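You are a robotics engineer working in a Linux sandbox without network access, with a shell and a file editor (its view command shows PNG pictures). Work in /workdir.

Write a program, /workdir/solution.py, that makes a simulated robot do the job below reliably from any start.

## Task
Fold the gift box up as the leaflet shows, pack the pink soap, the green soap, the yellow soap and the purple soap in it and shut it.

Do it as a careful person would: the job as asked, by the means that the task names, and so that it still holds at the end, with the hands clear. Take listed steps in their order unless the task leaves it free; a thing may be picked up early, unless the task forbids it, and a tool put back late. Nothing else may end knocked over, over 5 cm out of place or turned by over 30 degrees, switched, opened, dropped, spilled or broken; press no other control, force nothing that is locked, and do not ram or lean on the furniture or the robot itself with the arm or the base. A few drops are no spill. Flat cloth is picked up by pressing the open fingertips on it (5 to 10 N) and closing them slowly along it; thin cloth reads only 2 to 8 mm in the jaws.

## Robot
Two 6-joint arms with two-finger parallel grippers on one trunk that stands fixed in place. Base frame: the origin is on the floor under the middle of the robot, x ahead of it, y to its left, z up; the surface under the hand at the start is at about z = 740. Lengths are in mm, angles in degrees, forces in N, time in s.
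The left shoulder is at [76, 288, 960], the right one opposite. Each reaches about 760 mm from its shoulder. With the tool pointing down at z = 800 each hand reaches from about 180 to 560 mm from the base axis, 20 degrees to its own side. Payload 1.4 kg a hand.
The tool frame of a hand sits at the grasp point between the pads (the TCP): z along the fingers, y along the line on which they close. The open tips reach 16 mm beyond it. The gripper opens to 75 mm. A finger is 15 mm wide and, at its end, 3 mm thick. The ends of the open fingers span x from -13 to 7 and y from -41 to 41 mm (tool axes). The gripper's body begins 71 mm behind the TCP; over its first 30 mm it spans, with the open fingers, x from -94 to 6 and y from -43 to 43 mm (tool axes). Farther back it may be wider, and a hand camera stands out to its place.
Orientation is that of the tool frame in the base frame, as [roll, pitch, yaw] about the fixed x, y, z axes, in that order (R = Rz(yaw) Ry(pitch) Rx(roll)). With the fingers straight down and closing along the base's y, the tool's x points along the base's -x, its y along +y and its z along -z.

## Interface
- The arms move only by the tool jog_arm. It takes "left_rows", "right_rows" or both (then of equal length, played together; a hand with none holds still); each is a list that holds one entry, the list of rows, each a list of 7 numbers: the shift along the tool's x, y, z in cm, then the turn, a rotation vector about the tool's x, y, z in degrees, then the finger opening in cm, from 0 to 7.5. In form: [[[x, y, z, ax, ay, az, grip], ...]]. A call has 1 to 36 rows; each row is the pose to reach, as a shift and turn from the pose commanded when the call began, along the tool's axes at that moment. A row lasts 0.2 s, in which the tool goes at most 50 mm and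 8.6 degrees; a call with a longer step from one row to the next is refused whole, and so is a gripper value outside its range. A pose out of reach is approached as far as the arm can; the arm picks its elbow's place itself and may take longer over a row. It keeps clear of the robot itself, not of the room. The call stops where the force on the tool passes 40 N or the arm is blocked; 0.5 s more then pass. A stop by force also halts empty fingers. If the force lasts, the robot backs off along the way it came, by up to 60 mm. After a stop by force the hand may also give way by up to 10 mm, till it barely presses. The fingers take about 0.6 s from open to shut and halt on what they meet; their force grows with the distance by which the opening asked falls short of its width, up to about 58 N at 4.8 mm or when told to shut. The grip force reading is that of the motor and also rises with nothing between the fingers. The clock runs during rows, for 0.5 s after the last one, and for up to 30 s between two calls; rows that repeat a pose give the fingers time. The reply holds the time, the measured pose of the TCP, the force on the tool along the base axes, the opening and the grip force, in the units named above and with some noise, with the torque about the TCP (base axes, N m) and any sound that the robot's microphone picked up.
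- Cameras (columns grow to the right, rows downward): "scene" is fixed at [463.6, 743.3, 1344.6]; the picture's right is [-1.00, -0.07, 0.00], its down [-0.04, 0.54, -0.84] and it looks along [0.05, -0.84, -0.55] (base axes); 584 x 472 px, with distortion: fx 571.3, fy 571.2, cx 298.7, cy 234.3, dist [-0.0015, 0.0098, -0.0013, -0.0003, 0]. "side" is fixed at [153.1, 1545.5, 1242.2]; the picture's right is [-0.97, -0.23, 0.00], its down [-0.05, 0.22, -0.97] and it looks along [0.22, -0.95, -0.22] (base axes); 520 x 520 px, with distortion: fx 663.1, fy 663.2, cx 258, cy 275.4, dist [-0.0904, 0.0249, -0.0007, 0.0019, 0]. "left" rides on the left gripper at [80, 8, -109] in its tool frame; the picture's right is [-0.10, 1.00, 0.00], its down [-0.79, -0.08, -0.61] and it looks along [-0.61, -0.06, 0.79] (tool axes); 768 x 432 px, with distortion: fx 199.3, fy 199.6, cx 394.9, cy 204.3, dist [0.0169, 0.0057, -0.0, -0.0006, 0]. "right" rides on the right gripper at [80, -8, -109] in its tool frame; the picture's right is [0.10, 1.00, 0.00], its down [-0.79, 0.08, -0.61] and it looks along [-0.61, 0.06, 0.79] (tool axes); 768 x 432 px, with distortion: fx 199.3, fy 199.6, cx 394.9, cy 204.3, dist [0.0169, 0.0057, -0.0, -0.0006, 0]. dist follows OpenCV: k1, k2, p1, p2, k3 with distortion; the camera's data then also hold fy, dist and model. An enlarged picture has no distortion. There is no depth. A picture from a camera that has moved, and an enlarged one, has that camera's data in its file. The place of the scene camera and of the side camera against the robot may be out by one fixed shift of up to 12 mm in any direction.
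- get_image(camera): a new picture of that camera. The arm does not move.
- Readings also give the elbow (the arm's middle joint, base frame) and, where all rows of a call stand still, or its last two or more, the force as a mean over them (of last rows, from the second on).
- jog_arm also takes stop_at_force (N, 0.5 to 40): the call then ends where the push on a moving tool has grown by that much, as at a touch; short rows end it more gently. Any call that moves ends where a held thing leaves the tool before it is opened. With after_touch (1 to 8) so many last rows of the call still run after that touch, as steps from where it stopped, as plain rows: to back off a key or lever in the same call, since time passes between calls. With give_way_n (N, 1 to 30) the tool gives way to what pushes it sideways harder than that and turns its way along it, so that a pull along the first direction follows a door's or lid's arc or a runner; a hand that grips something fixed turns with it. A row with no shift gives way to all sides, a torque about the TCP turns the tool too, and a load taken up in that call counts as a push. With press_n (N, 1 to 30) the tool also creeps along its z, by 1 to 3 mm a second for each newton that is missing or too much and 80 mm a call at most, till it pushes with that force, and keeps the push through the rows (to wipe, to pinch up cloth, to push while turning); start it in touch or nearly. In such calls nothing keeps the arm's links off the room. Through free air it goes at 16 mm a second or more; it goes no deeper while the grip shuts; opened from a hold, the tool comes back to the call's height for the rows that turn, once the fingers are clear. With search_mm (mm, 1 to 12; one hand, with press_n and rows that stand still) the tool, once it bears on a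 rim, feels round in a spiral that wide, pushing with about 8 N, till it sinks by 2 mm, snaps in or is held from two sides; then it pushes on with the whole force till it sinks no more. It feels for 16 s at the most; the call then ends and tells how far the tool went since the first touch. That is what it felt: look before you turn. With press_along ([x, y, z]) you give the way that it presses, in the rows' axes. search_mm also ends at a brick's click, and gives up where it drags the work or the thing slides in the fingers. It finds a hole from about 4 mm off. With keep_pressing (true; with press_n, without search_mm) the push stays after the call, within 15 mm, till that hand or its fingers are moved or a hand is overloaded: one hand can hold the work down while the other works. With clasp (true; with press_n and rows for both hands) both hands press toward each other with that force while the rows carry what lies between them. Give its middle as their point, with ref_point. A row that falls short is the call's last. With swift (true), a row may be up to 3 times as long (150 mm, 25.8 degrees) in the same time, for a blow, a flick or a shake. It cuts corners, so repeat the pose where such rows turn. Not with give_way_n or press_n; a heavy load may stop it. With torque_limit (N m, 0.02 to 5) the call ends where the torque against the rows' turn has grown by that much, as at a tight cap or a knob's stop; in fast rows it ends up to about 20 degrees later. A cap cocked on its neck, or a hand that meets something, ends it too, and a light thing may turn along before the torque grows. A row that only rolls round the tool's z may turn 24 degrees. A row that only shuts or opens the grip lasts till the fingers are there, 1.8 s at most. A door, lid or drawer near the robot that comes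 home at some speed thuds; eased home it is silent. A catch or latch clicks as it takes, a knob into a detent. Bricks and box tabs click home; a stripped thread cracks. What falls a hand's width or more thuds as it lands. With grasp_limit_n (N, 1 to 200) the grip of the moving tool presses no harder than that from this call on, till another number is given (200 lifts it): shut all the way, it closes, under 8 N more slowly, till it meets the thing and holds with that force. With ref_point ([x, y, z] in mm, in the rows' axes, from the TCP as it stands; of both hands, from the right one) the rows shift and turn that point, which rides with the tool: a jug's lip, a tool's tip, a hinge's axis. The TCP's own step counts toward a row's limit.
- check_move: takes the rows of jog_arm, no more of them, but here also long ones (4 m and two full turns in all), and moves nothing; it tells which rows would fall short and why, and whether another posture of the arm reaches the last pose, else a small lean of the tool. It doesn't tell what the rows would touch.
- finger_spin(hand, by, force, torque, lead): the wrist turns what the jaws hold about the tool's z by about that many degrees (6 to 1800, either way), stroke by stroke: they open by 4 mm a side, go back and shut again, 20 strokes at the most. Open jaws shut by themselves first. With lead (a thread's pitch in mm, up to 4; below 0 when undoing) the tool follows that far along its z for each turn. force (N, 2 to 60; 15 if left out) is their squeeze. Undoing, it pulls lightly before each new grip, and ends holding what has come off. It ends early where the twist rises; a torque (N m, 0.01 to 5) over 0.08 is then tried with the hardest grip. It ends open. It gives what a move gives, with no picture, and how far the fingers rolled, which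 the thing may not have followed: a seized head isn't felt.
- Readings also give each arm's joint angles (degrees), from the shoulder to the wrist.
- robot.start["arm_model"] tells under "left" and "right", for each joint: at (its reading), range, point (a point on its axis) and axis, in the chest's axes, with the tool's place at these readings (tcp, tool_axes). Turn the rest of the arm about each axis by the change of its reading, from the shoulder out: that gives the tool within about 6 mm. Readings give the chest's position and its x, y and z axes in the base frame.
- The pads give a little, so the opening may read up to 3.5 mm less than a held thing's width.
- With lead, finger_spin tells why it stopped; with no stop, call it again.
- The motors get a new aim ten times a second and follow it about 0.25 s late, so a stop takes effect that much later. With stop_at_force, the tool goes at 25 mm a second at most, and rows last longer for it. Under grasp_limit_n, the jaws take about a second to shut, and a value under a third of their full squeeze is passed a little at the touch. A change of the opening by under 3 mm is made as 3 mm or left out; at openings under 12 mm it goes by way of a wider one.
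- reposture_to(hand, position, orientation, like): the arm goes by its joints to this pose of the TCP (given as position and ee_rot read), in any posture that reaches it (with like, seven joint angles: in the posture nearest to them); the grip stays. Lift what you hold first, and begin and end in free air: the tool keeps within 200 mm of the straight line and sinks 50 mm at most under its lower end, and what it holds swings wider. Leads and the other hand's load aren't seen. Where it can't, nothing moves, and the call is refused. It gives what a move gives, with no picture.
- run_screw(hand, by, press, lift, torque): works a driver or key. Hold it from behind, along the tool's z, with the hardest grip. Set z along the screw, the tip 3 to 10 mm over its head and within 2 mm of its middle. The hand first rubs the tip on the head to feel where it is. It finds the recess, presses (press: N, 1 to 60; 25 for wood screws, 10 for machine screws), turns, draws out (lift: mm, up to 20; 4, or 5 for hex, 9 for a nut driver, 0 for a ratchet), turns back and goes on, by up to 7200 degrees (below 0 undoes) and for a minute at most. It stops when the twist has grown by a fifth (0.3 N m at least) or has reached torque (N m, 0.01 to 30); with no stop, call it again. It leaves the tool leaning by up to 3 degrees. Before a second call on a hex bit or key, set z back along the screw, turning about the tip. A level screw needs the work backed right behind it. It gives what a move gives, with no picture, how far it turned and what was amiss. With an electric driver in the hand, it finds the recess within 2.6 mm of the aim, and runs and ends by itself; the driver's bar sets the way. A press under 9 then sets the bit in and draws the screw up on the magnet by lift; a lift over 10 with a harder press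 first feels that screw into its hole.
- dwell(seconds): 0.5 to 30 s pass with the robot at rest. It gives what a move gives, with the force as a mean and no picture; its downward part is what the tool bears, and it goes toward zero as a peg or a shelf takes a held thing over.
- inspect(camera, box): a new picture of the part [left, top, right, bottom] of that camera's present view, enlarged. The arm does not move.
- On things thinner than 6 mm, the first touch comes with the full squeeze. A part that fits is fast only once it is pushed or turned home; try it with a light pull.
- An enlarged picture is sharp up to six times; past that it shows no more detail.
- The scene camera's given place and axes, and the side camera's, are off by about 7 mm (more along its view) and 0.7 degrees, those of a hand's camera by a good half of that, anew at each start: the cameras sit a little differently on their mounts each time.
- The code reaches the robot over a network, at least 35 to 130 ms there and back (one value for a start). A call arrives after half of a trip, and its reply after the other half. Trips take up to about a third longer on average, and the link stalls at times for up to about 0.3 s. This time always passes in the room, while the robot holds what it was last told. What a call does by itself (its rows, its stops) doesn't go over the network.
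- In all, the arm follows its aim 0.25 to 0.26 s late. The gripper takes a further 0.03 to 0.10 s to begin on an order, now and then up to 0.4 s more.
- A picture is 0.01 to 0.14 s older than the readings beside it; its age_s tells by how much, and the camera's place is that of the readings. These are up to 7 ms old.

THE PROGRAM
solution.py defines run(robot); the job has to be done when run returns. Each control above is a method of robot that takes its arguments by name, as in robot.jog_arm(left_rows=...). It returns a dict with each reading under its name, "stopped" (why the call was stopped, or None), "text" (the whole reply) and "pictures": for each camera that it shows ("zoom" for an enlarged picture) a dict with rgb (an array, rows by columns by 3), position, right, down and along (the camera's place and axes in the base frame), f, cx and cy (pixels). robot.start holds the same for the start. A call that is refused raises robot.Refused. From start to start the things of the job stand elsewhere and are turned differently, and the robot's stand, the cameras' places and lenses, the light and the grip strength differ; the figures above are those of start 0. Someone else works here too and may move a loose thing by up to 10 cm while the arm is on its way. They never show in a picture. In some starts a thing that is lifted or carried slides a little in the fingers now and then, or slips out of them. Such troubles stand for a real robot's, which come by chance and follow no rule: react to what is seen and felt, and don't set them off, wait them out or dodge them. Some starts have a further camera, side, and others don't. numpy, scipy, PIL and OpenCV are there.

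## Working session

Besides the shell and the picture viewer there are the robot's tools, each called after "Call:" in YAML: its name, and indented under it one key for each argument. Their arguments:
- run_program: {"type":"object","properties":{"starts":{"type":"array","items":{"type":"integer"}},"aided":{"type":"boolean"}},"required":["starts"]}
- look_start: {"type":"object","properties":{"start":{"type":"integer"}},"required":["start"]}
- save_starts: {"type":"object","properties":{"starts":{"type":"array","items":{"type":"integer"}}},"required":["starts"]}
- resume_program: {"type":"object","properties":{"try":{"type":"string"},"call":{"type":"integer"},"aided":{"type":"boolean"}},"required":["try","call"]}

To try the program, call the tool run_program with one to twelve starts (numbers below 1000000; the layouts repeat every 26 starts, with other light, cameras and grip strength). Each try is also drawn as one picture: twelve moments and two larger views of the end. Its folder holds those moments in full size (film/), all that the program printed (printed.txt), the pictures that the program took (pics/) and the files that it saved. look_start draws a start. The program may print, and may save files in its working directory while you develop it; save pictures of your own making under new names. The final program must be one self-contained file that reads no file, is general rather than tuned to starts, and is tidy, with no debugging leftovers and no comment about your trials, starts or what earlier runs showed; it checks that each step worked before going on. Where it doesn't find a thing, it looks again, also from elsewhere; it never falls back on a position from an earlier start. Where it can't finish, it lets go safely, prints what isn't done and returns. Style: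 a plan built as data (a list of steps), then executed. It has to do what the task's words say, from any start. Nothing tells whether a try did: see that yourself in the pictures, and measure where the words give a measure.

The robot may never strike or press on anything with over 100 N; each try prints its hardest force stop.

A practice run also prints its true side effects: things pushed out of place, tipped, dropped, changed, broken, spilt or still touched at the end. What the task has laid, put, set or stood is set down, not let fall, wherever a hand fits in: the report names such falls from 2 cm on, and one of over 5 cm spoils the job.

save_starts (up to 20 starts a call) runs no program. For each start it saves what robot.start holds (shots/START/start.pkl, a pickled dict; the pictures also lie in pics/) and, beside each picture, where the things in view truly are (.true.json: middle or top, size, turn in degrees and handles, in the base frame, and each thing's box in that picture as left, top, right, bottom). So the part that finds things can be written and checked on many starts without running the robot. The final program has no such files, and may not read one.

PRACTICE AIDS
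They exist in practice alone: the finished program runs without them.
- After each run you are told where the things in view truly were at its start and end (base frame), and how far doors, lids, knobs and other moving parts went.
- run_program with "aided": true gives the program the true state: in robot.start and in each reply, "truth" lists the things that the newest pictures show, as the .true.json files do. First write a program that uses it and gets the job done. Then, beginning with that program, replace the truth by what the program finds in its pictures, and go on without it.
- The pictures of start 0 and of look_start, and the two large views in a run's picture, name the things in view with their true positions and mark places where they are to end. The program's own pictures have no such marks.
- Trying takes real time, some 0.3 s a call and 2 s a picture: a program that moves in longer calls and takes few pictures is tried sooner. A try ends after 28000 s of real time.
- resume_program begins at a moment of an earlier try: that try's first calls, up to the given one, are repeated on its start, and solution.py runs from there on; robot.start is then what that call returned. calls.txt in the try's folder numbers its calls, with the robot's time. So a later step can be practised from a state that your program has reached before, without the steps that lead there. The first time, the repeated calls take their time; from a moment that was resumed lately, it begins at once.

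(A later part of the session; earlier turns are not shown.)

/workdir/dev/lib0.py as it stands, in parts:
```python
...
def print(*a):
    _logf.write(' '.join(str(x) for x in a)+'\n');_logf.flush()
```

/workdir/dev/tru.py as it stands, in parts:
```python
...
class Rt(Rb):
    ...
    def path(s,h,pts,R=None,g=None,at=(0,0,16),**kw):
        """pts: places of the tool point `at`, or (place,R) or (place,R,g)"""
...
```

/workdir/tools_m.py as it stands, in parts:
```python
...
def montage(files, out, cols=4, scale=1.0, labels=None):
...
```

```bash
cd /workdir; cat dev/prim.py dev/shut4.py dev/e9.py dev/e10.py dev/e11.py; cat mk.sh; cat tmp/t.py
```

```text
def lean(pt,out,a,g,side=0,P=0,cmd=None,X=0):
    """hand closing along `out`, top leaning inward by a; pt is the inner (side=-1), outer (+1) or middle fingertip"""
    c,s=cs(a);out=np.asarray(out,float);return Wp(pt,axes(out*s-UP*c,out*c+UP*s),g if cmd is None else cmd,(0,side*g/2,16),-UP*P-out*X)
def pinch(b,h,panel,pt,out,L,P=22,end=24,fine=0,a0=None,only=None,over=139,k=1.,full=21):
    out=np.array(out,float);pt=np.array(pt,float);a0=b.A[panel] if a0 is None else a0;e=max(L*cs(a0)[0],0)+1.4*cs(a0)[1];z=L*cs(a0)[1];g=75;only=only or [panel]
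    a1=-4 if z<5 else 0;A=pt+out*(e+4-g)+UP*2.8
    b.pick(h,[lean(A,out,a,g,-1) for a in(a1,end)]);b.travel(h,lean(A+UP*(z+15),out,a1,g,-1));c,B=b.c,b.B
    def run(way,**k): b.send({h:[w.moved(c,B,b.flip[h]) for w in way]},**k)
    def note(t):
        if fine: b.st(t,h,only)
        if fine>1: b.snap(pt+out*e,45)
    run([lean(A+UP*6,out,a1,g,-1),lean(A,out,a1,g,-1),lean(A,out,a1,g,-1,P)],step=10)
    if a0<45:
        run([lean(A,out,a1,71,-1,P,60,5*k)]*3,grasp_limit_n=13*k);note(' squeeze');g=min(75,b.last[h+'_finger_gap']+1)
    else: g=71
    d=g-e;th0=np.degrees(np.arctan2(z,g))
    def gap(a):
        th=np.radians(th0+max(0,a-max(a1,-2)));D=d*np.cos(th)+np.sqrt(max(0,L*L-(d*np.sin(th))**2));return np.sqrt(D*D-z*z)
    g1=(d+.5)/(cs(end)[0]-cs(end)[1]*cs(over)[0]/cs(over)[1])
    if a0<45:
        for a,S in((9,12),(17,10),(end,9)):
            run([lean(A,out,a,gap(a),-1,P,gap(a)-13,7*k)],grasp_limit_n=S*k,turn=4);note(' lean %.0f %.0f'%(a,gap(a)))
    else:
        run([lean(A,out,6,d+8,-1,P,d+4,5*k)],grasp_limit_n=14*k,step=8);note(' upright')
    a=end
    if a0>full: run([lean(A,out,a,g1,-1,P,max(1,g1-8),7*k)],grasp_limit_n=14*k,step=6)
    b.wait(3);b.st('leaned',h,only)
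    f=b.flip[h];w=b.relax(h,(0,-f*b.last[h+'_finger_gap']/2,16));A=B.T@(w.p-c)
    run([lean(A,out,a,75,-1,P*.6)],grasp_limit_n=200,step=4);b.relax(h)
    A=B.T@(b.aim[h].p-c);A[2]=2.8;run([lean(A,out,a,75,-1),lean(A+UP*65,out,a/2,75,-1)],step=25);b.look();b.st('off',h,only)
def park(b,h):
    s=-SIDE[h];b.travel(h,Wp([330,s*430,950],axes(-UP,[0,1,0]),75),world=True)
def side_grip(b,sg,y,t,g,a=88,**k):
    n='side+' if sg>0 else 'side-';return held(b,n,(sg*112,y),(-sg*cs(t)[0],cs(t)[1]),g,**k,**{n:a})
def take_side(b,h,sg,y=0,goal=None,tilts=range(-30,31,10)):
    def sc(f,t):
        ws=[side_grip(b,sg,y,t,0,back=k) for k in(0,45)];ww=b.W(h,ws,f)+([w.moved(np.r_[goal[:2],740],rot([0,0,goal[2]]),f) for w in ws] if goal else [])
        return min(30,*[fit(h,w) for w in ww])-.3*abs(t)
    m,b.flip[h],t=max((sc(f,t),f,t) for f in(1,-1) for t in tilts);print('  take',m,t)
    a=b.A['side+' if sg>0 else 'side-'];b.travel(h,side_grip(b,sg,y,t,35,a,back=45));b.run(h,[side_grip(b,sg,y,t,35,a)]);b.run(h,[side_grip(b,sg,y,t,0,a)]*4+[side_grip(b,sg,y,t,0)],grasp_limit_n=45);b.hold=(sg,y,t);b.st('took',h)
def let_go(b,h):
    w=b.relax(h);b.send({h:[w.but(F=ZERO,g=0)]});w=b.relax(h);b.send({h:[w.but(g=30)]},grasp_limit_n=200);b.send({h:[w.but(g=30,p=w.p-w.R[:,2]*50)]},step=25)
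def move_box(b,h,sg,goal,y=0):
    take_side(b,h,sg,y,goal);w=side_grip(b,*b.hold,0)
    b.send({h:[w.moved(np.r_[goal[:2],740],rot([0,0,goal[2]]),b.flip[h])]});let_go(b,h);b.st('moved',h)
def held(b,panel,uv,dz,g,back=0,shift=0,F=ZERO,**ang):
    R,t=fold({**b.A,**ang})[panel];z=R@unit([*dz,0]);return Wp(t+R@[*uv,shift]-z*back,axes(z,R[:,2]),g,TIP,F)
def best(b,h,gen,opts):
    sc=[(min(fit(h,w) for w in b.W(h,gen(o),f))-abs(o)*.3,f,o) for o in opts for f in(1,-1)];m,b.flip[h],o=max(sc);print('   best',max(sc));return o
def ear(b,h,n,P=6):
    sg=1 if n[-1]=='+' else -1;fb=-1 if n[0]=='f' else 1;sd='side'+n[-1];a0=b.A[n]
    def H(t,a,g,**k):
        w=held(b,n,(sg*110,fb*86),(-sg*cs(t)[0],fb*cs(t)[1]),g,**k,**{n:a,sd:84});return w.but(T=np.cross([sg*86.5,-fb*45,0]-w.p,w.F)/1000)
    opts=[]
    for f in(1,-1):
      for t in range(-30,31,10):
        for a1 in(a0,a0+12,a0+24):
            if fit(h,b.W(h,[H(t,a1,0,back=40)],f)[0])<6: continue
            a=a1
            while a<152 and fit(h,b.W(h,[H(t,a+4,0)],f)[0])>6: a+=4
            opts.append((min(a,152)-.2*abs(t)-.1*(a1-a0),f,t,a1,min(a,152)))
    _,b.flip[h],t,a1,end=max(opts);print('  ear',max(opts));sh=-(a1-a0)*.5
    b.travel(h,H(t,a1,45,back=40,shift=sh));b.run(h,[H(t,a1,45,shift=sh)]);b.run(h,[H(t,a1,0)]*4,grasp_limit_n=55);b.run(h,[H(t,a1,0,F=-UP*P),H(t,a1+20,0,F=-UP*P)]);b.st('grip',h,[n,sd]);y0=b.yaw
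    b.run(h,[H(t,a,0,F=-UP*P) for a in np.linspace(a1+20,end,16)],turn=7);b.wait(3);b.st('turned',h,[n,sd]);a=max(a1,.66*(end-15))
    b.run(h,[H(t,x,0,F=-UP*P) for x in np.linspace(end,a,6)]+[H(t,a,0)],turn=7)
    b.run(h,[H(t,a,30)],grasp_limit_n=200);b.run(h,[H(t,a,30,back=45)],step=25);b.look();b.st('off',h,[n,sd])
    if abs(b.yaw-y0)>15: raise SystemExit
def shut4(b,h,o):
    only=['back','lid','flap']
    def note(t,z=1):
        if z: b.snap((0,0,55),120)
        b.r.get_image(camera='scene');b.wait(.5);b.st(t,h,only);b.st(t,o,['x'])
    Ro=lambda l,t,f:tilted(-90,l,90+f*90)@rv([0,t,0]);BK=87
    def P(el,fl,r,F,R,off=0): A=dict(back=BK,lid=180-BK-el,flap=fl);return touch(A,'flap',(0,222.6+r),R,off).but(F=F*fold(A)['flap'][0][:,2])
    def push(R): return [P(28,57,26,0,R,12),P(28,60,26,.5,R),P(28,80,26,3,R),P(27,103,27,5.5,R),P(21,101,25,5.8,R),P(14,99,21,6.5,R)]
    m=max((score(b,o,[Wp([0,-58.5,52],Ro(45,t,f),0)]+push(Ro(45,t,f)))-.2*abs(t),t,f) for t in range(-30,31,10) for f in(0,2));print('holder',m);b.flip[o]=1
    H=Wp([0,-58,52],Ro(45,*m[1:]),0);ps=push(Ro(45,*m[1:]));b.travel(o,H.but(p=H.p+UP*25));b.run(o,[H,H.but(F=[0,2,-12])]);oth=balls(o,b.aim[o])
    def ways(t,f):
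        Rr=lambda l:tilted(90,l,90+f*90)@rv([0,t,0]);sg=np.sign(Rr(0)[1,1]);g=62
        def T(bk,ld,l,F,off=0): Q,p=fold(dict(back=bk,lid=ld))['lid'];return Wp(p+Q@[0,109.6+g+11,-1.4-off],Rr(l),g,(0,-sg*(g/2+1.2),16),F*Q[:,2])
        def S(el,Fy,Fz,N):
            Q,p=fold(dict(back=BK,lid=180-BK-el))['lid'];return Wp(p+Q@[0,109.6+8.6,-1.4],Rr(el),g,(0,sg*(g/2+1.2),16),Q[:,2]*N-[0,Fy,Fz],np.cross(Q[:,1]*(g+2.4),Q[:,2]*N)/1000)
        return [T(45,8,60,0,15)]+[T(*v) for v in((55,14,56,1),(70,24,48,1.7),(82,36,40,2),(BK,50,32,2.3),(BK,64,26,2.5))]+[S(28,0,3,2),S(28,0,9,1)],S
    m=max((score(b,h,ways(t,f)[0],oth)-1.*abs(t),t,f) for t in range(-30,31,10) for f in(0,2));print('shut',m);ws,S=ways(*m[1:]);b.flip[h]=1
    b.send({h:b.W(h,[ws[0].but(p=ws[0].p+[0,30,0]),ws[0]])});b.run(h,ws[1:],step=8);note('28');b.mark('half')
    b.run(o,[H,H.but(p=H.p+[0,-35,2]),ps[0].but(p=ps[0].p+[0,-25,-5]),ps[0]]);note('free',0)
    for w,el in zip(ps[1:],(28,28,27,21,14)):
        b.send({o:b.W(o,[w]),h:b.W(h,[S(el,w.F[1]*.6,9,1.5)])},step=5);note('push')
    w=ps[-1];b.send({o:b.W(o,[w.but(F=ZERO,p=w.p+[0,-4,1]),w.but(F=ZERO,p=w.p+[0,-50,30])]),h:b.W(h,[S(13,0,9,3),S(13,0,9,3)])},step=8);note('out')
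    b.run(h,[S(6,0,6,5),S(0,0,4,7)],step=4,turn=2);b.wait(3);note('home');w=b.relax(h);b.send({h:[w.but(F=ZERO,T=ZERO),w.but(F=ZERO,T=ZERO,p=w.p+[0,0,20]),w.but(F=ZERO,T=ZERO,p=w.p+[0,120,110])]});note('off',0);b.wait(20);note('late')
def run(robot):
    b=Dev(robot);shut4(b,'left','right')
def run(robot):
    b=Dev(robot);h='left';park(b,h)
    for n,pt,out,k,goal in(('wing-',(-81.9,180,0),(-1,0,0),.9,88),('wing+',(81.9,180,0),(1,0,0),.9,88),('flap',(0,222.6,0),(0,1,0),1.1,45)):
        if n=='wing+': carry(b,'left',(440,110,48))
        if n=='flap': carry(b,'left',(420,140,0));b.mark('wings')
        for i in range(5):
            if b.A[n]>=goal: break
            pinch3(b,h,n,pt,out,40.3,26*k,13*k if n!='flap' else 16.5,5*k,over=162)
    b.look();b.mark('flap')
    back_up(b,h,'right');b.mark('back');shut2(b,h,'right')
def run(robot):
    b=Dev(robot);h='left';only=['front','top','inner'];b.flip[h]=1
    o=max((score(b,h,[Wp([0,-56,52],tilted(90,5,s),0)]),s) for s in(0,180));R=tilted(90,5,o[1])
    for x in(0,):
        b.travel(h,Wp([x,-56,90],R,0));b.run(h,[Wp([x,-56,53],R,0)]);b.st('on',h,only)
        for P in(5,10,15,22):
            b.run(h,[Wp([x,-56,51],R,0,F=-UP*P)]);b.st('P%d'%P,h,only)
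        print(b.last['text'])
        b.run(h,[Wp([x,-56,53],R,0),Wp([x,-56,100],R,0)]);b.st('off',h,only)
    b.look(h);b.snap((0,-55,20),90);b.wait(.5);b.mark('pressed')
def shut4(b,h,o):
    only=['back','lid','flap']
    def note(t,z=1):
        if z: b.snap((0,0,55),120)
        b.r.get_image(camera='scene');b.wait(.5);b.st(t,h,only);b.st(t,o,['x'])
    Ro=lambda l,t,f:tilted(-90,l,90+f*90)@rv([0,t,0]);BK=87
    def P(el,fl,r,F,R,off=0): A=dict(back=BK,lid=180-BK-el,flap=fl);return touch(A,'flap',(0,222.6+r),R,off).but(F=F*fold(A)['flap'][0][:,2])
    def push(R): return [P(28,57,26,0,R,12),P(28,60,26,.5,R),P(28,80,26,3,R),P(27,103,27,5.5,R),P(21,101,25,5.8,R),P(14,99,21,6.5,R)]
    m=max((score(b,o,[Wp([0,-58.5,52],Ro(45,t,f),0)]+push(Ro(45,t,f)))-.2*abs(t),t,f) for t in range(-30,31,10) for f in(0,2));print('holder',m);b.flip[o]=1
    H=Wp([0,-58,52],Ro(45,*m[1:]),0);ps=push(Ro(45,*m[1:]));b.travel(o,H.but(p=H.p+UP*25));b.run(o,[H,H.but(F=[0,2,-12])]);oth=balls(o,b.aim[o])
    def ways(t,f):
        Rr=lambda l:tilted(90,l,90+f*90)@rv([0,t,0]);sg=np.sign(Rr(0)[1,1]);g=62
        def T(bk,ld,l,F,off=0): Q,p=fold(dict(back=bk,lid=ld))['lid'];return Wp(p+Q@[0,109.6+g+11,-1.4-off],Rr(l),g,(0,-sg*(g/2+1.2),16),F*Q[:,2])
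        def S(el,Fy,Fz,N):
            Q,p=fold(dict(back=BK,lid=180-BK-el))['lid'];return Wp(p+Q@[0,109.6+8.6,-1.4],Rr(el),g,(0,sg*(g/2+1.2),16),Q[:,2]*N-[0,Fy,Fz],np.cross(Q[:,1]*(g+2.4),Q[:,2]*N)/1000)
        return [T(45,8,60,0,15)]+[T(*v) for v in((55,14,56,1),(70,24,48,1.7),(82,36,40,2),(BK,50,32,2.3),(BK,64,26,2.5))]+[S(28,0,3,2),S(28,0,9,1)],S
    m=max((score(b,h,ways(t,f)[0],oth)-1.*abs(t),t,f) for t in range(-30,31,10) for f in(0,2));print('shut',m);ws,S=ways(*m[1:]);b.flip[h]=1
    b.send({h:b.W(h,[ws[0].but(p=ws[0].p+[0,30,0]),ws[0]])});b.run(h,ws[1:],step=8);note('28');b.mark('half')
    b.run(o,[H,H.but(p=H.p+[0,-35,2]),ps[0].but(p=ps[0].p+[0,-25,-5]),ps[0]]);note('free',0)
    for w,el in zip(ps[1:],(28,28,27,21,14)):
        b.send({o:b.W(o,[w]),h:b.W(h,[S(el,w.F[1]*.6,9,1.5)])},step=5);note('push')
    w=ps[-1];b.send({o:b.W(o,[w.but(F=ZERO,p=w.p+[0,-4,1]),w.but(F=ZERO,p=w.p+[0,-50,30])]),h:b.W(h,[S(13,0,9,3),S(13,0,9,3)])},step=8);note('out')
    b.run(h,[S(6,0,6,5),S(0,0,4,7)],step=4,turn=2);b.wait(3);note('home');w=b.relax(h);b.send({h:[w.but(F=ZERO,T=ZERO),w.but(F=ZERO,T=ZERO,p=w.p+[0,0,20]),w.but(F=ZERO,T=ZERO,p=w.p+[0,120,110])]});note('off',0);b.wait(20);note('late')
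def run(robot):
    b=Dev(robot);shut4(b,'left','right')
#!/bin/bash
# mk.sh eN [run mark]
cat dev/lib0.py dev/kin.py dev/box.py dev/mo.py dev/prim.py dev/two.py > solution.py
python3 - "$2" "$3" <<'PY'
import pickle,sys,glob
out='RES=None\n'
if sys.argv[1]:
    d=glob.glob('runs/'+sys.argv[1]+'*')[0];m=pickle.load(open(f'{d}/mark_{sys.argv[2]}.pkl','rb'))
    out='RES=pickle.loads(%r)\n'%pickle.dumps(m)
    L=[l.split() for l in open(d+'/calls.txt')]
    print(d,[l for l in L if abs(float(l[1])-m['clock'])<.25])
open('solution.py','a').write(out)
PY
cat dev/$1.py >> solution.py
exec(open('/workdir/tmp/pre2.py').read())
FLAT={n:0. for n in NAMES};ims=[]
for s in range(26):
    st=pickle.load(open(f'shots/{s}/start.pkl','rb'));arms=[Arm(h,st) for h in('left','right')]
    T=truebox(sum((json.load(open(f))['things'] for f in glob.glob(f'shots/{s}/pics/*.true.json')),[]))
    balls=np.vstack([a.balls(a.aim) for a in arms]);t=time.time()
    V=[View(st['pictures'][c],*camera_pose(st['pictures'][c]),balls,sl) for c,sl in(('left',(10,3)),('right',(10,3)),('scene',(6,.6)))]
    b=searched(FLAT,V)[0];t1=time.time()-t;b2,_=refined(b,V,(40,25,15,10,6,4,3,2),angle_slack=.01);due,sh=support(b2,V)
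    # colours
    o=[]
    for v in V:
        m=cv2.erode(cv2.resize(v.silhouette(b2.panels()),v.rgb.shape[1::-1]),np.ones((7,7)))*v.clear>0;r,g,bl=np.moveaxis(v.rgb,2,0)
        pk=(r-g-np.maximum(g-bl,0))/(r+25);o+=list(np.percentile(pk[m],[3,50])*100) if m.sum()>50 else [0,0]
    print(s,b.pose-T.pose,b2.pose-T.pose,int(due.sum()),'%.2f %.1fs %.1fs'%(sh.sum()/due.sum(),t1,time.time()-t),np.array(o).round())
    if s in(4,12,18): ims+=[overlay(v,b2) for v in (V[0],V[2])]
montage(ims,'tmp/a.png',2,.8)
```

```bash
cd /workdir; cat dev/mo.py dev/lib0.py; cat dev/e7.py dev/e8.py; cat tools_m.py; ls runs | tail -20; ls runs/059_start22 shots/0
```

```text
OFF={'left':np.array([-0.25,1.14,-1.4,3.04,1.57,2.09]),'right':np.array([-0.18,0.18,-0.5,2.33,1.21,0.01])}
FLEX=np.array([0,0,-.1,.7,.6,0]);GIVE=np.array([.05,.05,.05,.7,.6,.5])
STIFF=np.radians([78,78,78,10.5,10.5,10.5])
BAND=np.array([.15,.45,.5,.35,.2,.2])
ZFIX={'left':0.,'right':3.}
UP=np.array([0,0,1.]);TIP=np.array([0,0,16.]);ZERO=np.zeros(3)
TN={'front wall':'front','wall top':'top','inner wall':'inner','back wall':'back','lid':'lid','lid flap':'flap','right side':'side+','left side':'side-','right front ear':'fear+','left front ear':'fear-','right back ear':'bear+','left back ear':'bear-','right lid wing':'wing+','left lid wing':'wing-'}
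def grav(h,q):
    P,A,p,R=chain(h,q)
    ms=[(1,(P[1]+P[2])/2,1.2),(2,(P[2]+P[3])/2,0.95),(3,P[3]*.3+P[4]*.7,0.45),(5,p+R@[-44,0,-110],0.9)]
    return np.array([sum(m*9.81*(np.cross(c-P[j],[0,0,-1])@A[j])/1000 for k,c,m in ms if k>=j) for j in range(6)])
def cs(a): return np.cos(np.radians(a)),np.sin(np.radians(a))
class Wp:
    """tool point `at` (tool axes) at place p, axes R, gap g, pushing with force F and torque T"""
    def __init__(s,p,R,g,at=TIP,F=ZERO,T=ZERO): s.p=np.array(p,float);s.R=R;s.g=g;s.at=np.array(at,float);s.F=np.array(F,float);s.T=np.array(T,float)
    @property
    def tcp(s): return s.p-s.R@s.at
    def but(s,**k): return Wp(**{**{n:getattr(s,n) for n in("p","R","g","at","F","T")},**k})
    def moved(s,c,B,flip=1):
        f=np.array([flip,flip,1.]);return Wp(c+B@s.p,B@s.R*f,s.g,s.at*f,B@s.F,B@s.T)
    def toward(s,o,t):
        m=lambda a,b:a+(b-a)*t
        return Wp(m(s.p,o.p),s.R@rv(logr(s.R.T@o.R)*t),m(s.g,o.g) if o.g else 0,m(s.at,o.at),m(s.F,o.F),m(s.T,o.T))
def axes(z,y):
    z=unit(z);y=np.asarray(y,float);y=unit(y-z*(y@z));return np.stack([np.cross(y,z),y,z],1)
HULL=np.array([(x,y,z) for x,w,z in((105,25,-85),(105,25,-135),(-94,55,-71),(8,55,-71),(-90,40,-200),(0,40,-200)) for y in(-w,w)])
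def fit(h,w):
    V=HULL@w.R.T+w.tcp;return min(margin(h,w.tcp,w.R),(V[:,0].min()-170)/2,V[:,2].min()-755)
class Dev(Rb):
    def __init__(s,robot):
        Rb.__init__(s,robot);s.A={n:0. for n in NAMES};s.flip={'left':1,'right':1}
        s.aim={h:Wp(*s.true(h),s.grip[h],ZERO) for h in s.cmd};s.way={h:np.zeros(6) for h in s.cmd}
        if RES: s.__dict__.update({k:v for k,v in RES.items() if k!='aim'});s.aim={h:Wp(**d) for h,d in RES['aim'].items()}
        s.look()
    def mark(s,name):
        print('== MARK',name,s.last['clock']);pickle.dump(dict(cmd=s.cmd,A=s.A,grip=s.grip,clock=s.last['clock'],flip=s.flip,way=s.way,aim={h:w.but().__dict__ for h,w in s.aim.items()}),open(f'mark_{name}.pkl','wb'))
    def load(s,h,w):
        q=ik(h,w.tcp,w.R);return jac(h,q,w.p).T@np.r_[w.F,w.T]
    def true(s,h):
        q=ik(h,*s.pose(h));tau=s.load(h,s.aim[h]) if hasattr(s,'aim') else 0
        p,R=chain(h,q+OFF[h]+FLEX*grav(h,q)-GIVE*tau)[2:];return p+R[:,2]*ZFIX[h],R
    def joints(s,h,w):
        q=ik(h,w.tcp-w.R[:,2]*ZFIX[h],w.R)
        if q is None or margin(h,w.tcp,w.R)<-3: print('UNREACHABLE',h,w.tcp,q);raise SystemExit
        return q-OFF[h]-FLEX*grav(h,q),s.load(h,w)
    def plan(s,h,way,step,turn):
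        out=[];a=s.aim[h];q0,_=s.joints(h,a)
        for w in way:
            n=max(1,int(np.ceil(max(np.linalg.norm(w.p-a.tcp-a.R@w.at)/step,np.linalg.norm(logr(a.R.T@w.R))/turn,np.linalg.norm(w.F-a.F)/7,abs(w.g-a.g)/step/1.2*(w.g>0)))))
            for k in range(1,n+1):
                v=a.toward(w,k/n);q,tau=s.joints(h,v);d=q-q0;q0=q
                s.way[h]=np.where(abs(d)>.03,np.sign(d),s.way[h])
                dq=tau*(1/STIFF+GIVE);pp,RR=chain(h,q+dq)[2:];dq*=min(1,CAP[0]/(1e-6+np.linalg.norm(pp-v.tcp)),CAP[1]/(1e-6+np.linalg.norm(logr(RR@v.R.T))))
                out.append((*chain(h,q+dq+BAND*.8*s.way[h])[2:],v.g))
            a=w
        s.aim[h]=a;return s.rows(h,out,step=45,turn=8)
    def send(s,ways,step=12,turn=5,**kw):
        s.play({h:s.plan(h,w,step,turn) for h,w in ways.items()},**kw);s.upd(False)
        if 'out of reach' in s.last['text']: raise SystemExit
        if s.last['stopped']: raise SystemExit
        if 0:
            for h in ways: s.aim[h]=s.aim[h].but(F=ZERO,T=ZERO);s.aim[h]=Wp(*s.true(h),s.grip[h],ZERO)
    def relax(s,h,at=None):
        p,R=s.true(h);a=s.aim[h];at=a.at if at is None else np.array(at,float);s.aim[h]=a.but(p=p+R@at,at=at,g=s.last[h+'_finger_gap']);return s.aim[h]
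    def W(s,h,way,flip=None): return [w.moved(s.c,s.B,flip or s.flip[h]) for w in way]
    def run(s,h,way,**kw): s.send({h:s.W(h,way)},**kw)
    def pick(s,h,way):
        sc={f:min(fit(h,w) for w in s.W(h,way,f)) for f in(1,-1)};s.flip[h]=max(sc,key=sc.get)
        if max(sc.values())<10: print('   flips',{k:round(float(v)) for k,v in sc.items()})
    def travel(s,h,w,high=110,world=False):
        if not world: w=s.W(h,[w])[0]
        def lifted(v):
            for z in np.arange(740+high,v.p[2],-5):
                u=v.but(p=np.r_[v.p[:2],z])
                if margin(h,u.tcp,u.R)>2: return u
            return v
        a=lifted(s.aim[h].but(F=ZERO,T=ZERO));b=lifted(w)
        q0,q1=ik(h,a.tcp,a.R),ik(h,b.tcp,b.R);mid=[]
        for k in range(1,7):
            q=q0+(q1-q0)*k/6
            while k<6 and chain(h,q)[2][2]<740+high+10: q[1]-=1
            mid.append(Wp(*chain(h,q)[2:],w.g,ZERO))
        s.send({h:[a]+mid+[w]},step=35,turn=7)
    def look(s,cam='scene'):
        s.r.get_image(camera=cam);s.last=s.r.dwell(seconds=.5);s.upd()
    def wait(s,t):
        s.last=s.r.dwell(seconds=t);s.upd(False)
    def snap(s,p=(0,0,20),r=150,cam='scene'):
        s.zoom(s.c+s.B@np.array(p,float),r,cam)
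    def upd(s,pose=True):
        for t in s.last['truth']:
            n=t['name'][9:]
            if n in TN: s.A[TN[n]]=t['now']
            if t['name']=='gift box':
                s.tc=np.array([*t['centre'][:2],740.]);s.tilt=t['tilt'];s.yaw=t['yaw']
                if pose: s.c=s.tc;s.B=rot([0,0,t['yaw']])
    def st(s,tag,h='left',only=None):
        p,R=s.true(h);w=s.aim[h];f=lambda v:'[%.0f %.0f %.0f]'%tuple(rot([0,0,-s.yaw])@v)
        print(tag,h[0],'at',f(p+R@w.at-s.tc),'lag',f(w.p-p-R@w.at),f(logr(w.R@R.T)),'F',f(-np.array(s.last[h+'_ft_force'])),'g',s.last[h+'_finger_gap'],'|',' '.join('%s=%.0f'%(n,a) for n,a in s.A.items() if (n in only if only else abs(a)>2.5)),'|','%.0f %.0f %.0f'%(*s.tc[:2],s.yaw),s.tilt or '')
CAP=[105,23]
import numpy as np, pickle, time
from scipy.spatial.transform import Rotation as Rot
np.set_printoptions(suppress=True,precision=1,linewidth=200)
def unit(v):
    v=np.asarray(v,float); return v/np.linalg.norm(v)
def rv(v): return Rot.from_rotvec(np.asarray(v,float),degrees=True).as_matrix()
def logr(R): return Rot.from_matrix(R).as_rotvec(degrees=True)
def rpy(a): return Rot.from_euler('xyz',a,degrees=True).as_matrix()
def frame(z,x):
    z=unit(z);x=np.asarray(x,float);x=unit(x-z*(x@z));return np.stack([x,np.cross(z,x),z],1)
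def proj(p,P):
    d=np.asarray(P,float)-p['position']
    z=d@p['along']
    return np.stack([p['cx']+p['f']*(d@p['right'])/z,p['cy']+p['f']*(d@p['down'])/z],-1)
class Rb:
    def __init__(s,robot):
        s.r=robot;s.hist=[];s.last=robot.start
        s.cmd={h:s.pose(h) for h in('left','right')}
        s.grip={h:s.last[h+'_finger_gap'] for h in('left','right')}
        s.grip={h:min(75,g) for h,g in s.grip.items()}
    def pose(s,h): return np.array(s.last[h+'_position'],float),rpy(s.last[h+'_ee_rot'])
    def rows(s,h,way,n_min=1,step=40,turn=7):
        p0,R0=s.cmd[h];p,R=p0,R0;out=[]
        for (q,Q,g) in way:
            w=logr(R.T@Q)
            n=max(n_min,int(np.ceil(max(np.linalg.norm(q-p)/step,np.linalg.norm(w)/turn))))
            for k in range(1,n+1):
                out.append((p+(q-p)*k/n,R@rv(w*k/n),g))
            p,R=q,Q
        return out
    def play(s,paths,**kw):
        n=max(len(v) for v in paths.values())
        paths={h:v+[v[-1]]*(n-len(v)) for h,v in paths.items()}
        for i in range(0,n,36):
            args={}
            for h,v in paths.items():
                p0,R0=s.cmd[h]
                args[h+'_rows']=[[[*map(float,R0.T@(p-p0)/10),*map(float,logr(R0.T@R)),g/10] for p,R,g in v[i:i+36]]]
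            s.last=s.r.jog_arm(**args,**kw)
            for ln in s.last['text'].split('\n'):
                if not ln.startswith(('clock','left_','right_','chest','left joints','right joints')): print('TEXT',ln)
            for h,v in paths.items():
                p,R,g=v[i:i+36][-1];s.cmd[h]=(p,R);s.grip[h]=g
            s.hist.append(({h:(s.cmd[h][0].copy(),s.cmd[h][1].copy()) for h in s.cmd},{k:v for k,v in s.last.items() if k!='pictures'}));pickle.dump(s.hist,open('hist.pkl','wb'))
            if s.last['stopped'] or 'out of reach' in s.last['text']:
                print('STOP',s.last['stopped'])
                for h in paths: s.cmd[h]=s.pose(h)
                break
        return s.last
    def go(s,h,p=None,R=None,g=None,step=40,turn=7,n=1,**kw):
        p=s.cmd[h][0] if p is None else np.array(p,float)
        R=s.cmd[h][1] if R is None else R
        g=s.grip[h] if g is None else g
        return s.play({h:s.rows(h,[(p,R,g)],n,step,turn)},**kw)
    def show(s,h,tag=''):
        p,R=s.pose(h);c,C=s.cmd[h]
        print(tag,h[0],'cmd',c,'err',p-c,logr(R@C.T),'F',np.array(s.last[h+'_ft_force']),'gap',s.last[h+'_finger_gap'])
    def zoom(s,P,r,cam='scene'):
        p=s.r.start['pictures'].get(cam) if not hasattr(s,'cam_'+cam) else getattr(s,'cam_'+cam)
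        if p is None:
            p=s.r.get_image(camera=cam)['pictures'][cam];setattr(s,'cam_'+cam,p)
        u=proj(p,P);k=p['f']*r/np.linalg.norm(np.array(P)-p['position'])
        H,W=p['rgb'].shape[:2]
        box=[int(max(0,u[0]-k*1.2)),int(max(0,u[1]-k)),int(min(W-1,u[0]+k*1.2)),int(min(H-1,u[1]+k))]
        out=s.r.inspect(camera=cam,box=box);s.truth=out.get('truth')
        return out['pictures']['zoom']
def angles(truth):
    return {t['name'][9:]:t['now'] for t in truth if 'now' in t and abs(t['now'])>0.5}
def boxpose(truth):
    for t in truth:
        if t['name']=='gift box': return t['centre'],t['yaw'],t['tilt']
_logf=open('log.txt','w')
def print(*a):
    _logf.write(' '.join(str(x) for x in a)+'\n');_logf.flush()
def run(robot):
    b=Dev(robot);h='left';c0=b.c
    for sg,n in((-1,'side-'),(1,'side+')):
        for k in range(6):
            if b.A[n]>76: break
            pinch(b,h,n,(sg*86.5,0,0),(sg,0,0),48.2,fine=sg<0);b.look()
            if np.linalg.norm(b.c-c0)>45: return
        b.mark(n)
    for n in('fear-','bear-','fear+','bear+'):
        for k in range(2):
            if b.A[n]<78: ear(b,h,n);b.look()
    b.mark('ears');b.snap()
def run(robot):
    b=Dev(robot);h='left';c0=b.c
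    for goal,ns in(((385,160,-90),('bear-','bear+')),((450,160,-90),('fear-','fear+'))):
        if np.linalg.norm(b.c[:2]-goal[:2])>15: move_box(b,h,-1,goal);b.look()
        for n in ns:
            for k in range(2):
                if b.A[n]<78: ear(b,h,n);b.look()
    move_box(b,h,-1,(440,130,-90));b.look()
    b.mark('ears');b.snap()
    for k in range(4):
        a=b.A['top']+b.A['inner']
        if a>70: break
        pinch(b,h,'inner',(0,-115,0),(0,-1,0),48.5,P=25,a0=a,only=['front','top','inner'],k=1.4,over=150)
    b.mark('inner');b.snap()
import sys
from PIL import Image, ImageDraw
def montage(files, out, cols=4, scale=1.0, labels=None):
    ims=[Image.open(f).convert('RGB') if isinstance(f,str) else f for f in files]
    ims=[i.resize((int(i.width*scale),int(i.height*scale)),Image.LANCZOS) for i in ims]
    w=max(i.width for i in ims);h=max(i.height for i in ims)
    rows=(len(ims)+cols-1)//cols
    M=Image.new('RGB',(w*cols,h*rows))
    d=ImageDraw.Draw(M)
    for k,i in enumerate(ims):
        M.paste(i,((k%cols)*w,(k//cols)*h))
        lab=labels[k] if labels else (files[k][-34:] if isinstance(files[k],str) else str(k))
        d.text(((k%cols)*w+3,(k//cols)*h+3),lab,fill=(255,255,0))
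    M.save(out)
if __name__=='__main__':
    montage(sys.argv[4:],sys.argv[1],int(sys.argv[2]),float(sys.argv[3]))
040_start22
041_start22
042_start22
043_start22
044_start22
045_start22
046_start22
047_start22
048_start22
049_start22
050_start22
051_start22
052_start22
053_start22
054_start22
055_start22
056_start22
057_start22
058_start22
059_start22
runs/059_start22:
calls.txt
film
film.png
hist.pkl
log.txt
mark_half.pkl
pics
printed.txt
solution.py

shots/0:
pics
start.pkl
```

```bash
cd /workdir; python3 - <<'E'
import sys;sys.path.insert(0,'.')
from tools_m import montage
montage([f'shots/{s}/pics/'+sorted(__import__('os').listdir(f'shots/{s}/pics'))[0].replace('left.json','scene.png') for s in (0,1,7,11,13,14,17,20,23)],'tmp/a.png',3,.85)
E
ls shots/0/pics; cat shots/0/pics/*scene.true.json | head -c 2500; head -30 runs/059_start22/calls.txt; cat runs/059_start22/printed.txt
```

```text
000_left.json
000_left.png
000_left.true.json
000_right.json
000_right.png
000_right.true.json
000_scene.json
000_scene.png
000_scene.true.json
000_side.json
000_side.png
000_side.true.json
{"time_s": 0.0, "things": [{"name": "gift box", "centre": [457.0, 23.0, 741.0], "size": [173.0, 123.0, 3.0], "yaw": 77.0, "tilt": 0, "foot_top_z": [740.0, 743.0], "box": [280, 278, 381, 362]}, {"name": "soap", "centre": [645.0, -198.0, 754.0], "size": [38.0, 38.0, 20.0], "yaw": -99.0, "tilt": 0, "foot_top_z": [744.0, 764.0], "box": [228, 223, 248, 242]}, {"name": "gift box inside", "top": [456.0, 24.0, 743.0], "size": [146.0, 86.0], "yaw": 77.0}, {"name": "soap", "centre": [578.0, -188.0, 754.0], "size": [38.0, 38.0, 20.0], "yaw": -59.0, "tilt": 0, "foot_top_z": [744.0, 764.0], "box": [262, 226, 282, 246]}, {"name": "soap", "centre": [510.0, -178.0, 754.0], "size": [38.0, 38.0, 20.0], "yaw": -19.0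, "tilt": 0, "foot_top_z": [744.0, 764.0], "box": [297, 230, 317, 250]}, {"name": "soap", "centre": [443.0, -168.0, 754.0], "size": [38.0, 38.0, 20.0], "yaw": 21.0, "tilt": 0, "foot_top_z": [744.0, 764.0], "box": [332, 234, 353, 254]}, {"name": "gift box lid", "centre": [296.0, 62.0, 741.0], "moves": "turns", "axis": [0.23, 0.97, 0.0], "pivot": [351.0, 49.0, 741.0], "now": -0.0, "shut_open": [90.0, 0.0], "box": [394, 297, 479, 384]}, {"name": "gift box back wall", "centre": [374.0, 43.0, 741.0], "moves": "turns", "axis": [0.23, 0.97, 0.0], "pivot": [398.0, 38.0, 741.0], "now": -0.0, "shut_open": [90.0, 0.0], "box": [360, 290, 410, 369]}, {"name": "gift box right lid wing", "centre": [316.0, 159.0, 741.0], "handles": [[308.0, 176.0, 741.0]], "moves": "turns", "axis": [0.97, -0.23, 0.0], "pivot": [315.0, 142.0, 741.0], "now": 0.0, "shut_open": [90.0, 0.0], "box": [398, 367, 470, 402]}, {"name": "gift box lid flap", "centre": [222.0, 79.0, 741.0], "handles": [[210.0, 82.0, 741.0]], "moves": "turns", "axis": [0.23, 0.97, 0.0], "pivot": [241.0, 75.0, 741.0], "now": -0.0, "shut_open": [90.0, 0.0], "box": [475, 312, 504, 382]}, {"name": "gift box right back ear", "centre": [400.0, 150.0, 741.0], "handles": [[379.0, 151.0, 741.0]], "moves": "turns", "axis": [0.23, 0.97, 0.0], "pivot": [427.0, 145.0, 741.0], "now": 0.0, "shut_open": [90.0, 0.0], "box": [352, 362, 395, 390]}, {"name": "gift box left lid wing", "centre": [270.0, -34.0, 741.0], "handles": [[256.0, -46.0, 741.0]], "moves": "turns", "axis": [-0.97, 0.23, 0.0], "pivot": [277.0, -18.0, 741.0], "now": 0.0, "shut_open": [90.0, 0.0], "box": [413, 288, 474, 309]}, {"name": "gift box left back ear", "centre": [349.0, -64.0, 741.0], "handles": [[331.0, -50.0, 741.0]], "moves": "turns", "axis": [0.23, 0.97, 0.0], "pivot1 0.1 s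 get_image
2 1.3 s dwell
3 4.5 s jog_arm
4 6.2 s jog_arm
5 7.9 s jog_arm
6 9.3 s jog_arm
7 10.9 s jog_arm
8 12.7 s jog_arm
9 14.4 s jog_arm
10 18.1 s dwell
11 19.4 s jog_arm
12 21.0 s jog_arm
13 21.2 s get_image
14 22.3 s dwell
15 25.2 s jog_arm
16 27.3 s jog_arm
17 28.7 s jog_arm
18 30.1 s jog_arm
19 31.8 s jog_arm
20 33.6 s jog_arm
21 35.2 s jog_arm
22 38.8 s dwell
23 40.3 s jog_arm
24 41.9 s jog_arm
25 42.1 s get_image
26 43.2 s dwell
27 45.9 s jog_arm
28 48.2 s jog_arm
29 49.6 s jog_arm
30 50.5 s jog_arm
```

View /workdir/tmp/a.png

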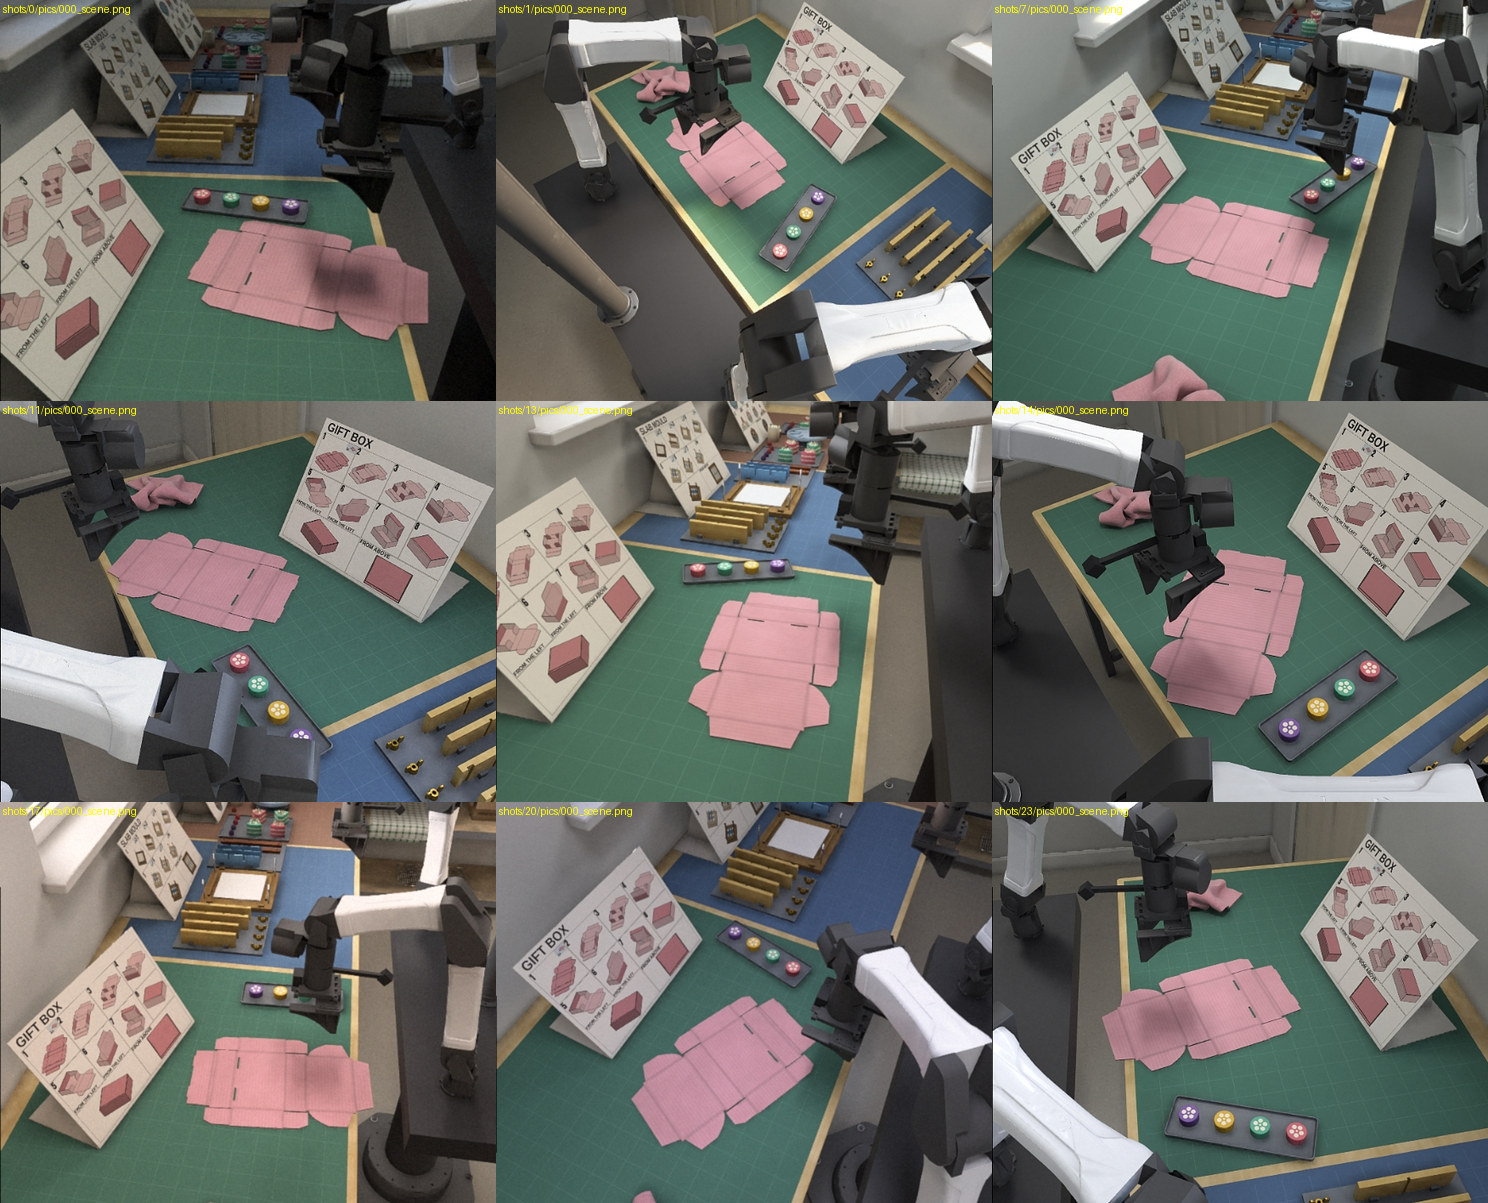

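```bash
cd /workdir; ls runs/059_start22/pics | tail -8; f=$(ls runs/059_start22/pics/*zoom*.json | head -1); cat $f; echo; python3 -c "
from PIL import Image;import glob
for f in sorted(glob.glob('runs/05[0-9]*/pics/*zoom*.png'))[::40]: print(f,Image.open(f).size)"; ls tmp; grep -l "z.pkl" tmp/*.py; nproc; free -g
```

```text
464_scene.json
464_scene.png
467_scene.json
467_scene.png
470_zoom.json
470_zoom.png
471_scene.json
471_scene.png
{"position": [849.9, -339.0, 1469.7], "right": [0.7959, 0.6054, 0.0], "down": [0.4522, -0.5945, -0.6649], "along": [-0.4025, 0.5292, -0.7469], "f": 1342.5, "cx": 310.6, "cy": 337.1, "age_s": 0.063}
runs/050_start22/pics/418_zoom.png (584, 475)
runs/058_start22/pics/464_zoom.png (584, 475)
a.png
b.png
cal.pkl
cal.py
cal2.py
fing.py
fr.py
geo.py
h.py
h2.py
h3.py
k.py
lagmap.py
map.py
mock.py
ortho.py
ortho_raw.png
pre.py
pre2.py
t.py
t1.py
v.py
tmp/cal.py
tmp/cal2.py
tmp/fing.py
tmp/ortho.py
tmp/v.py
2
               total        used        free      shared  buff/cache   available
Mem:               3           0           3           0           0           3
Swap:              0           0           0
```

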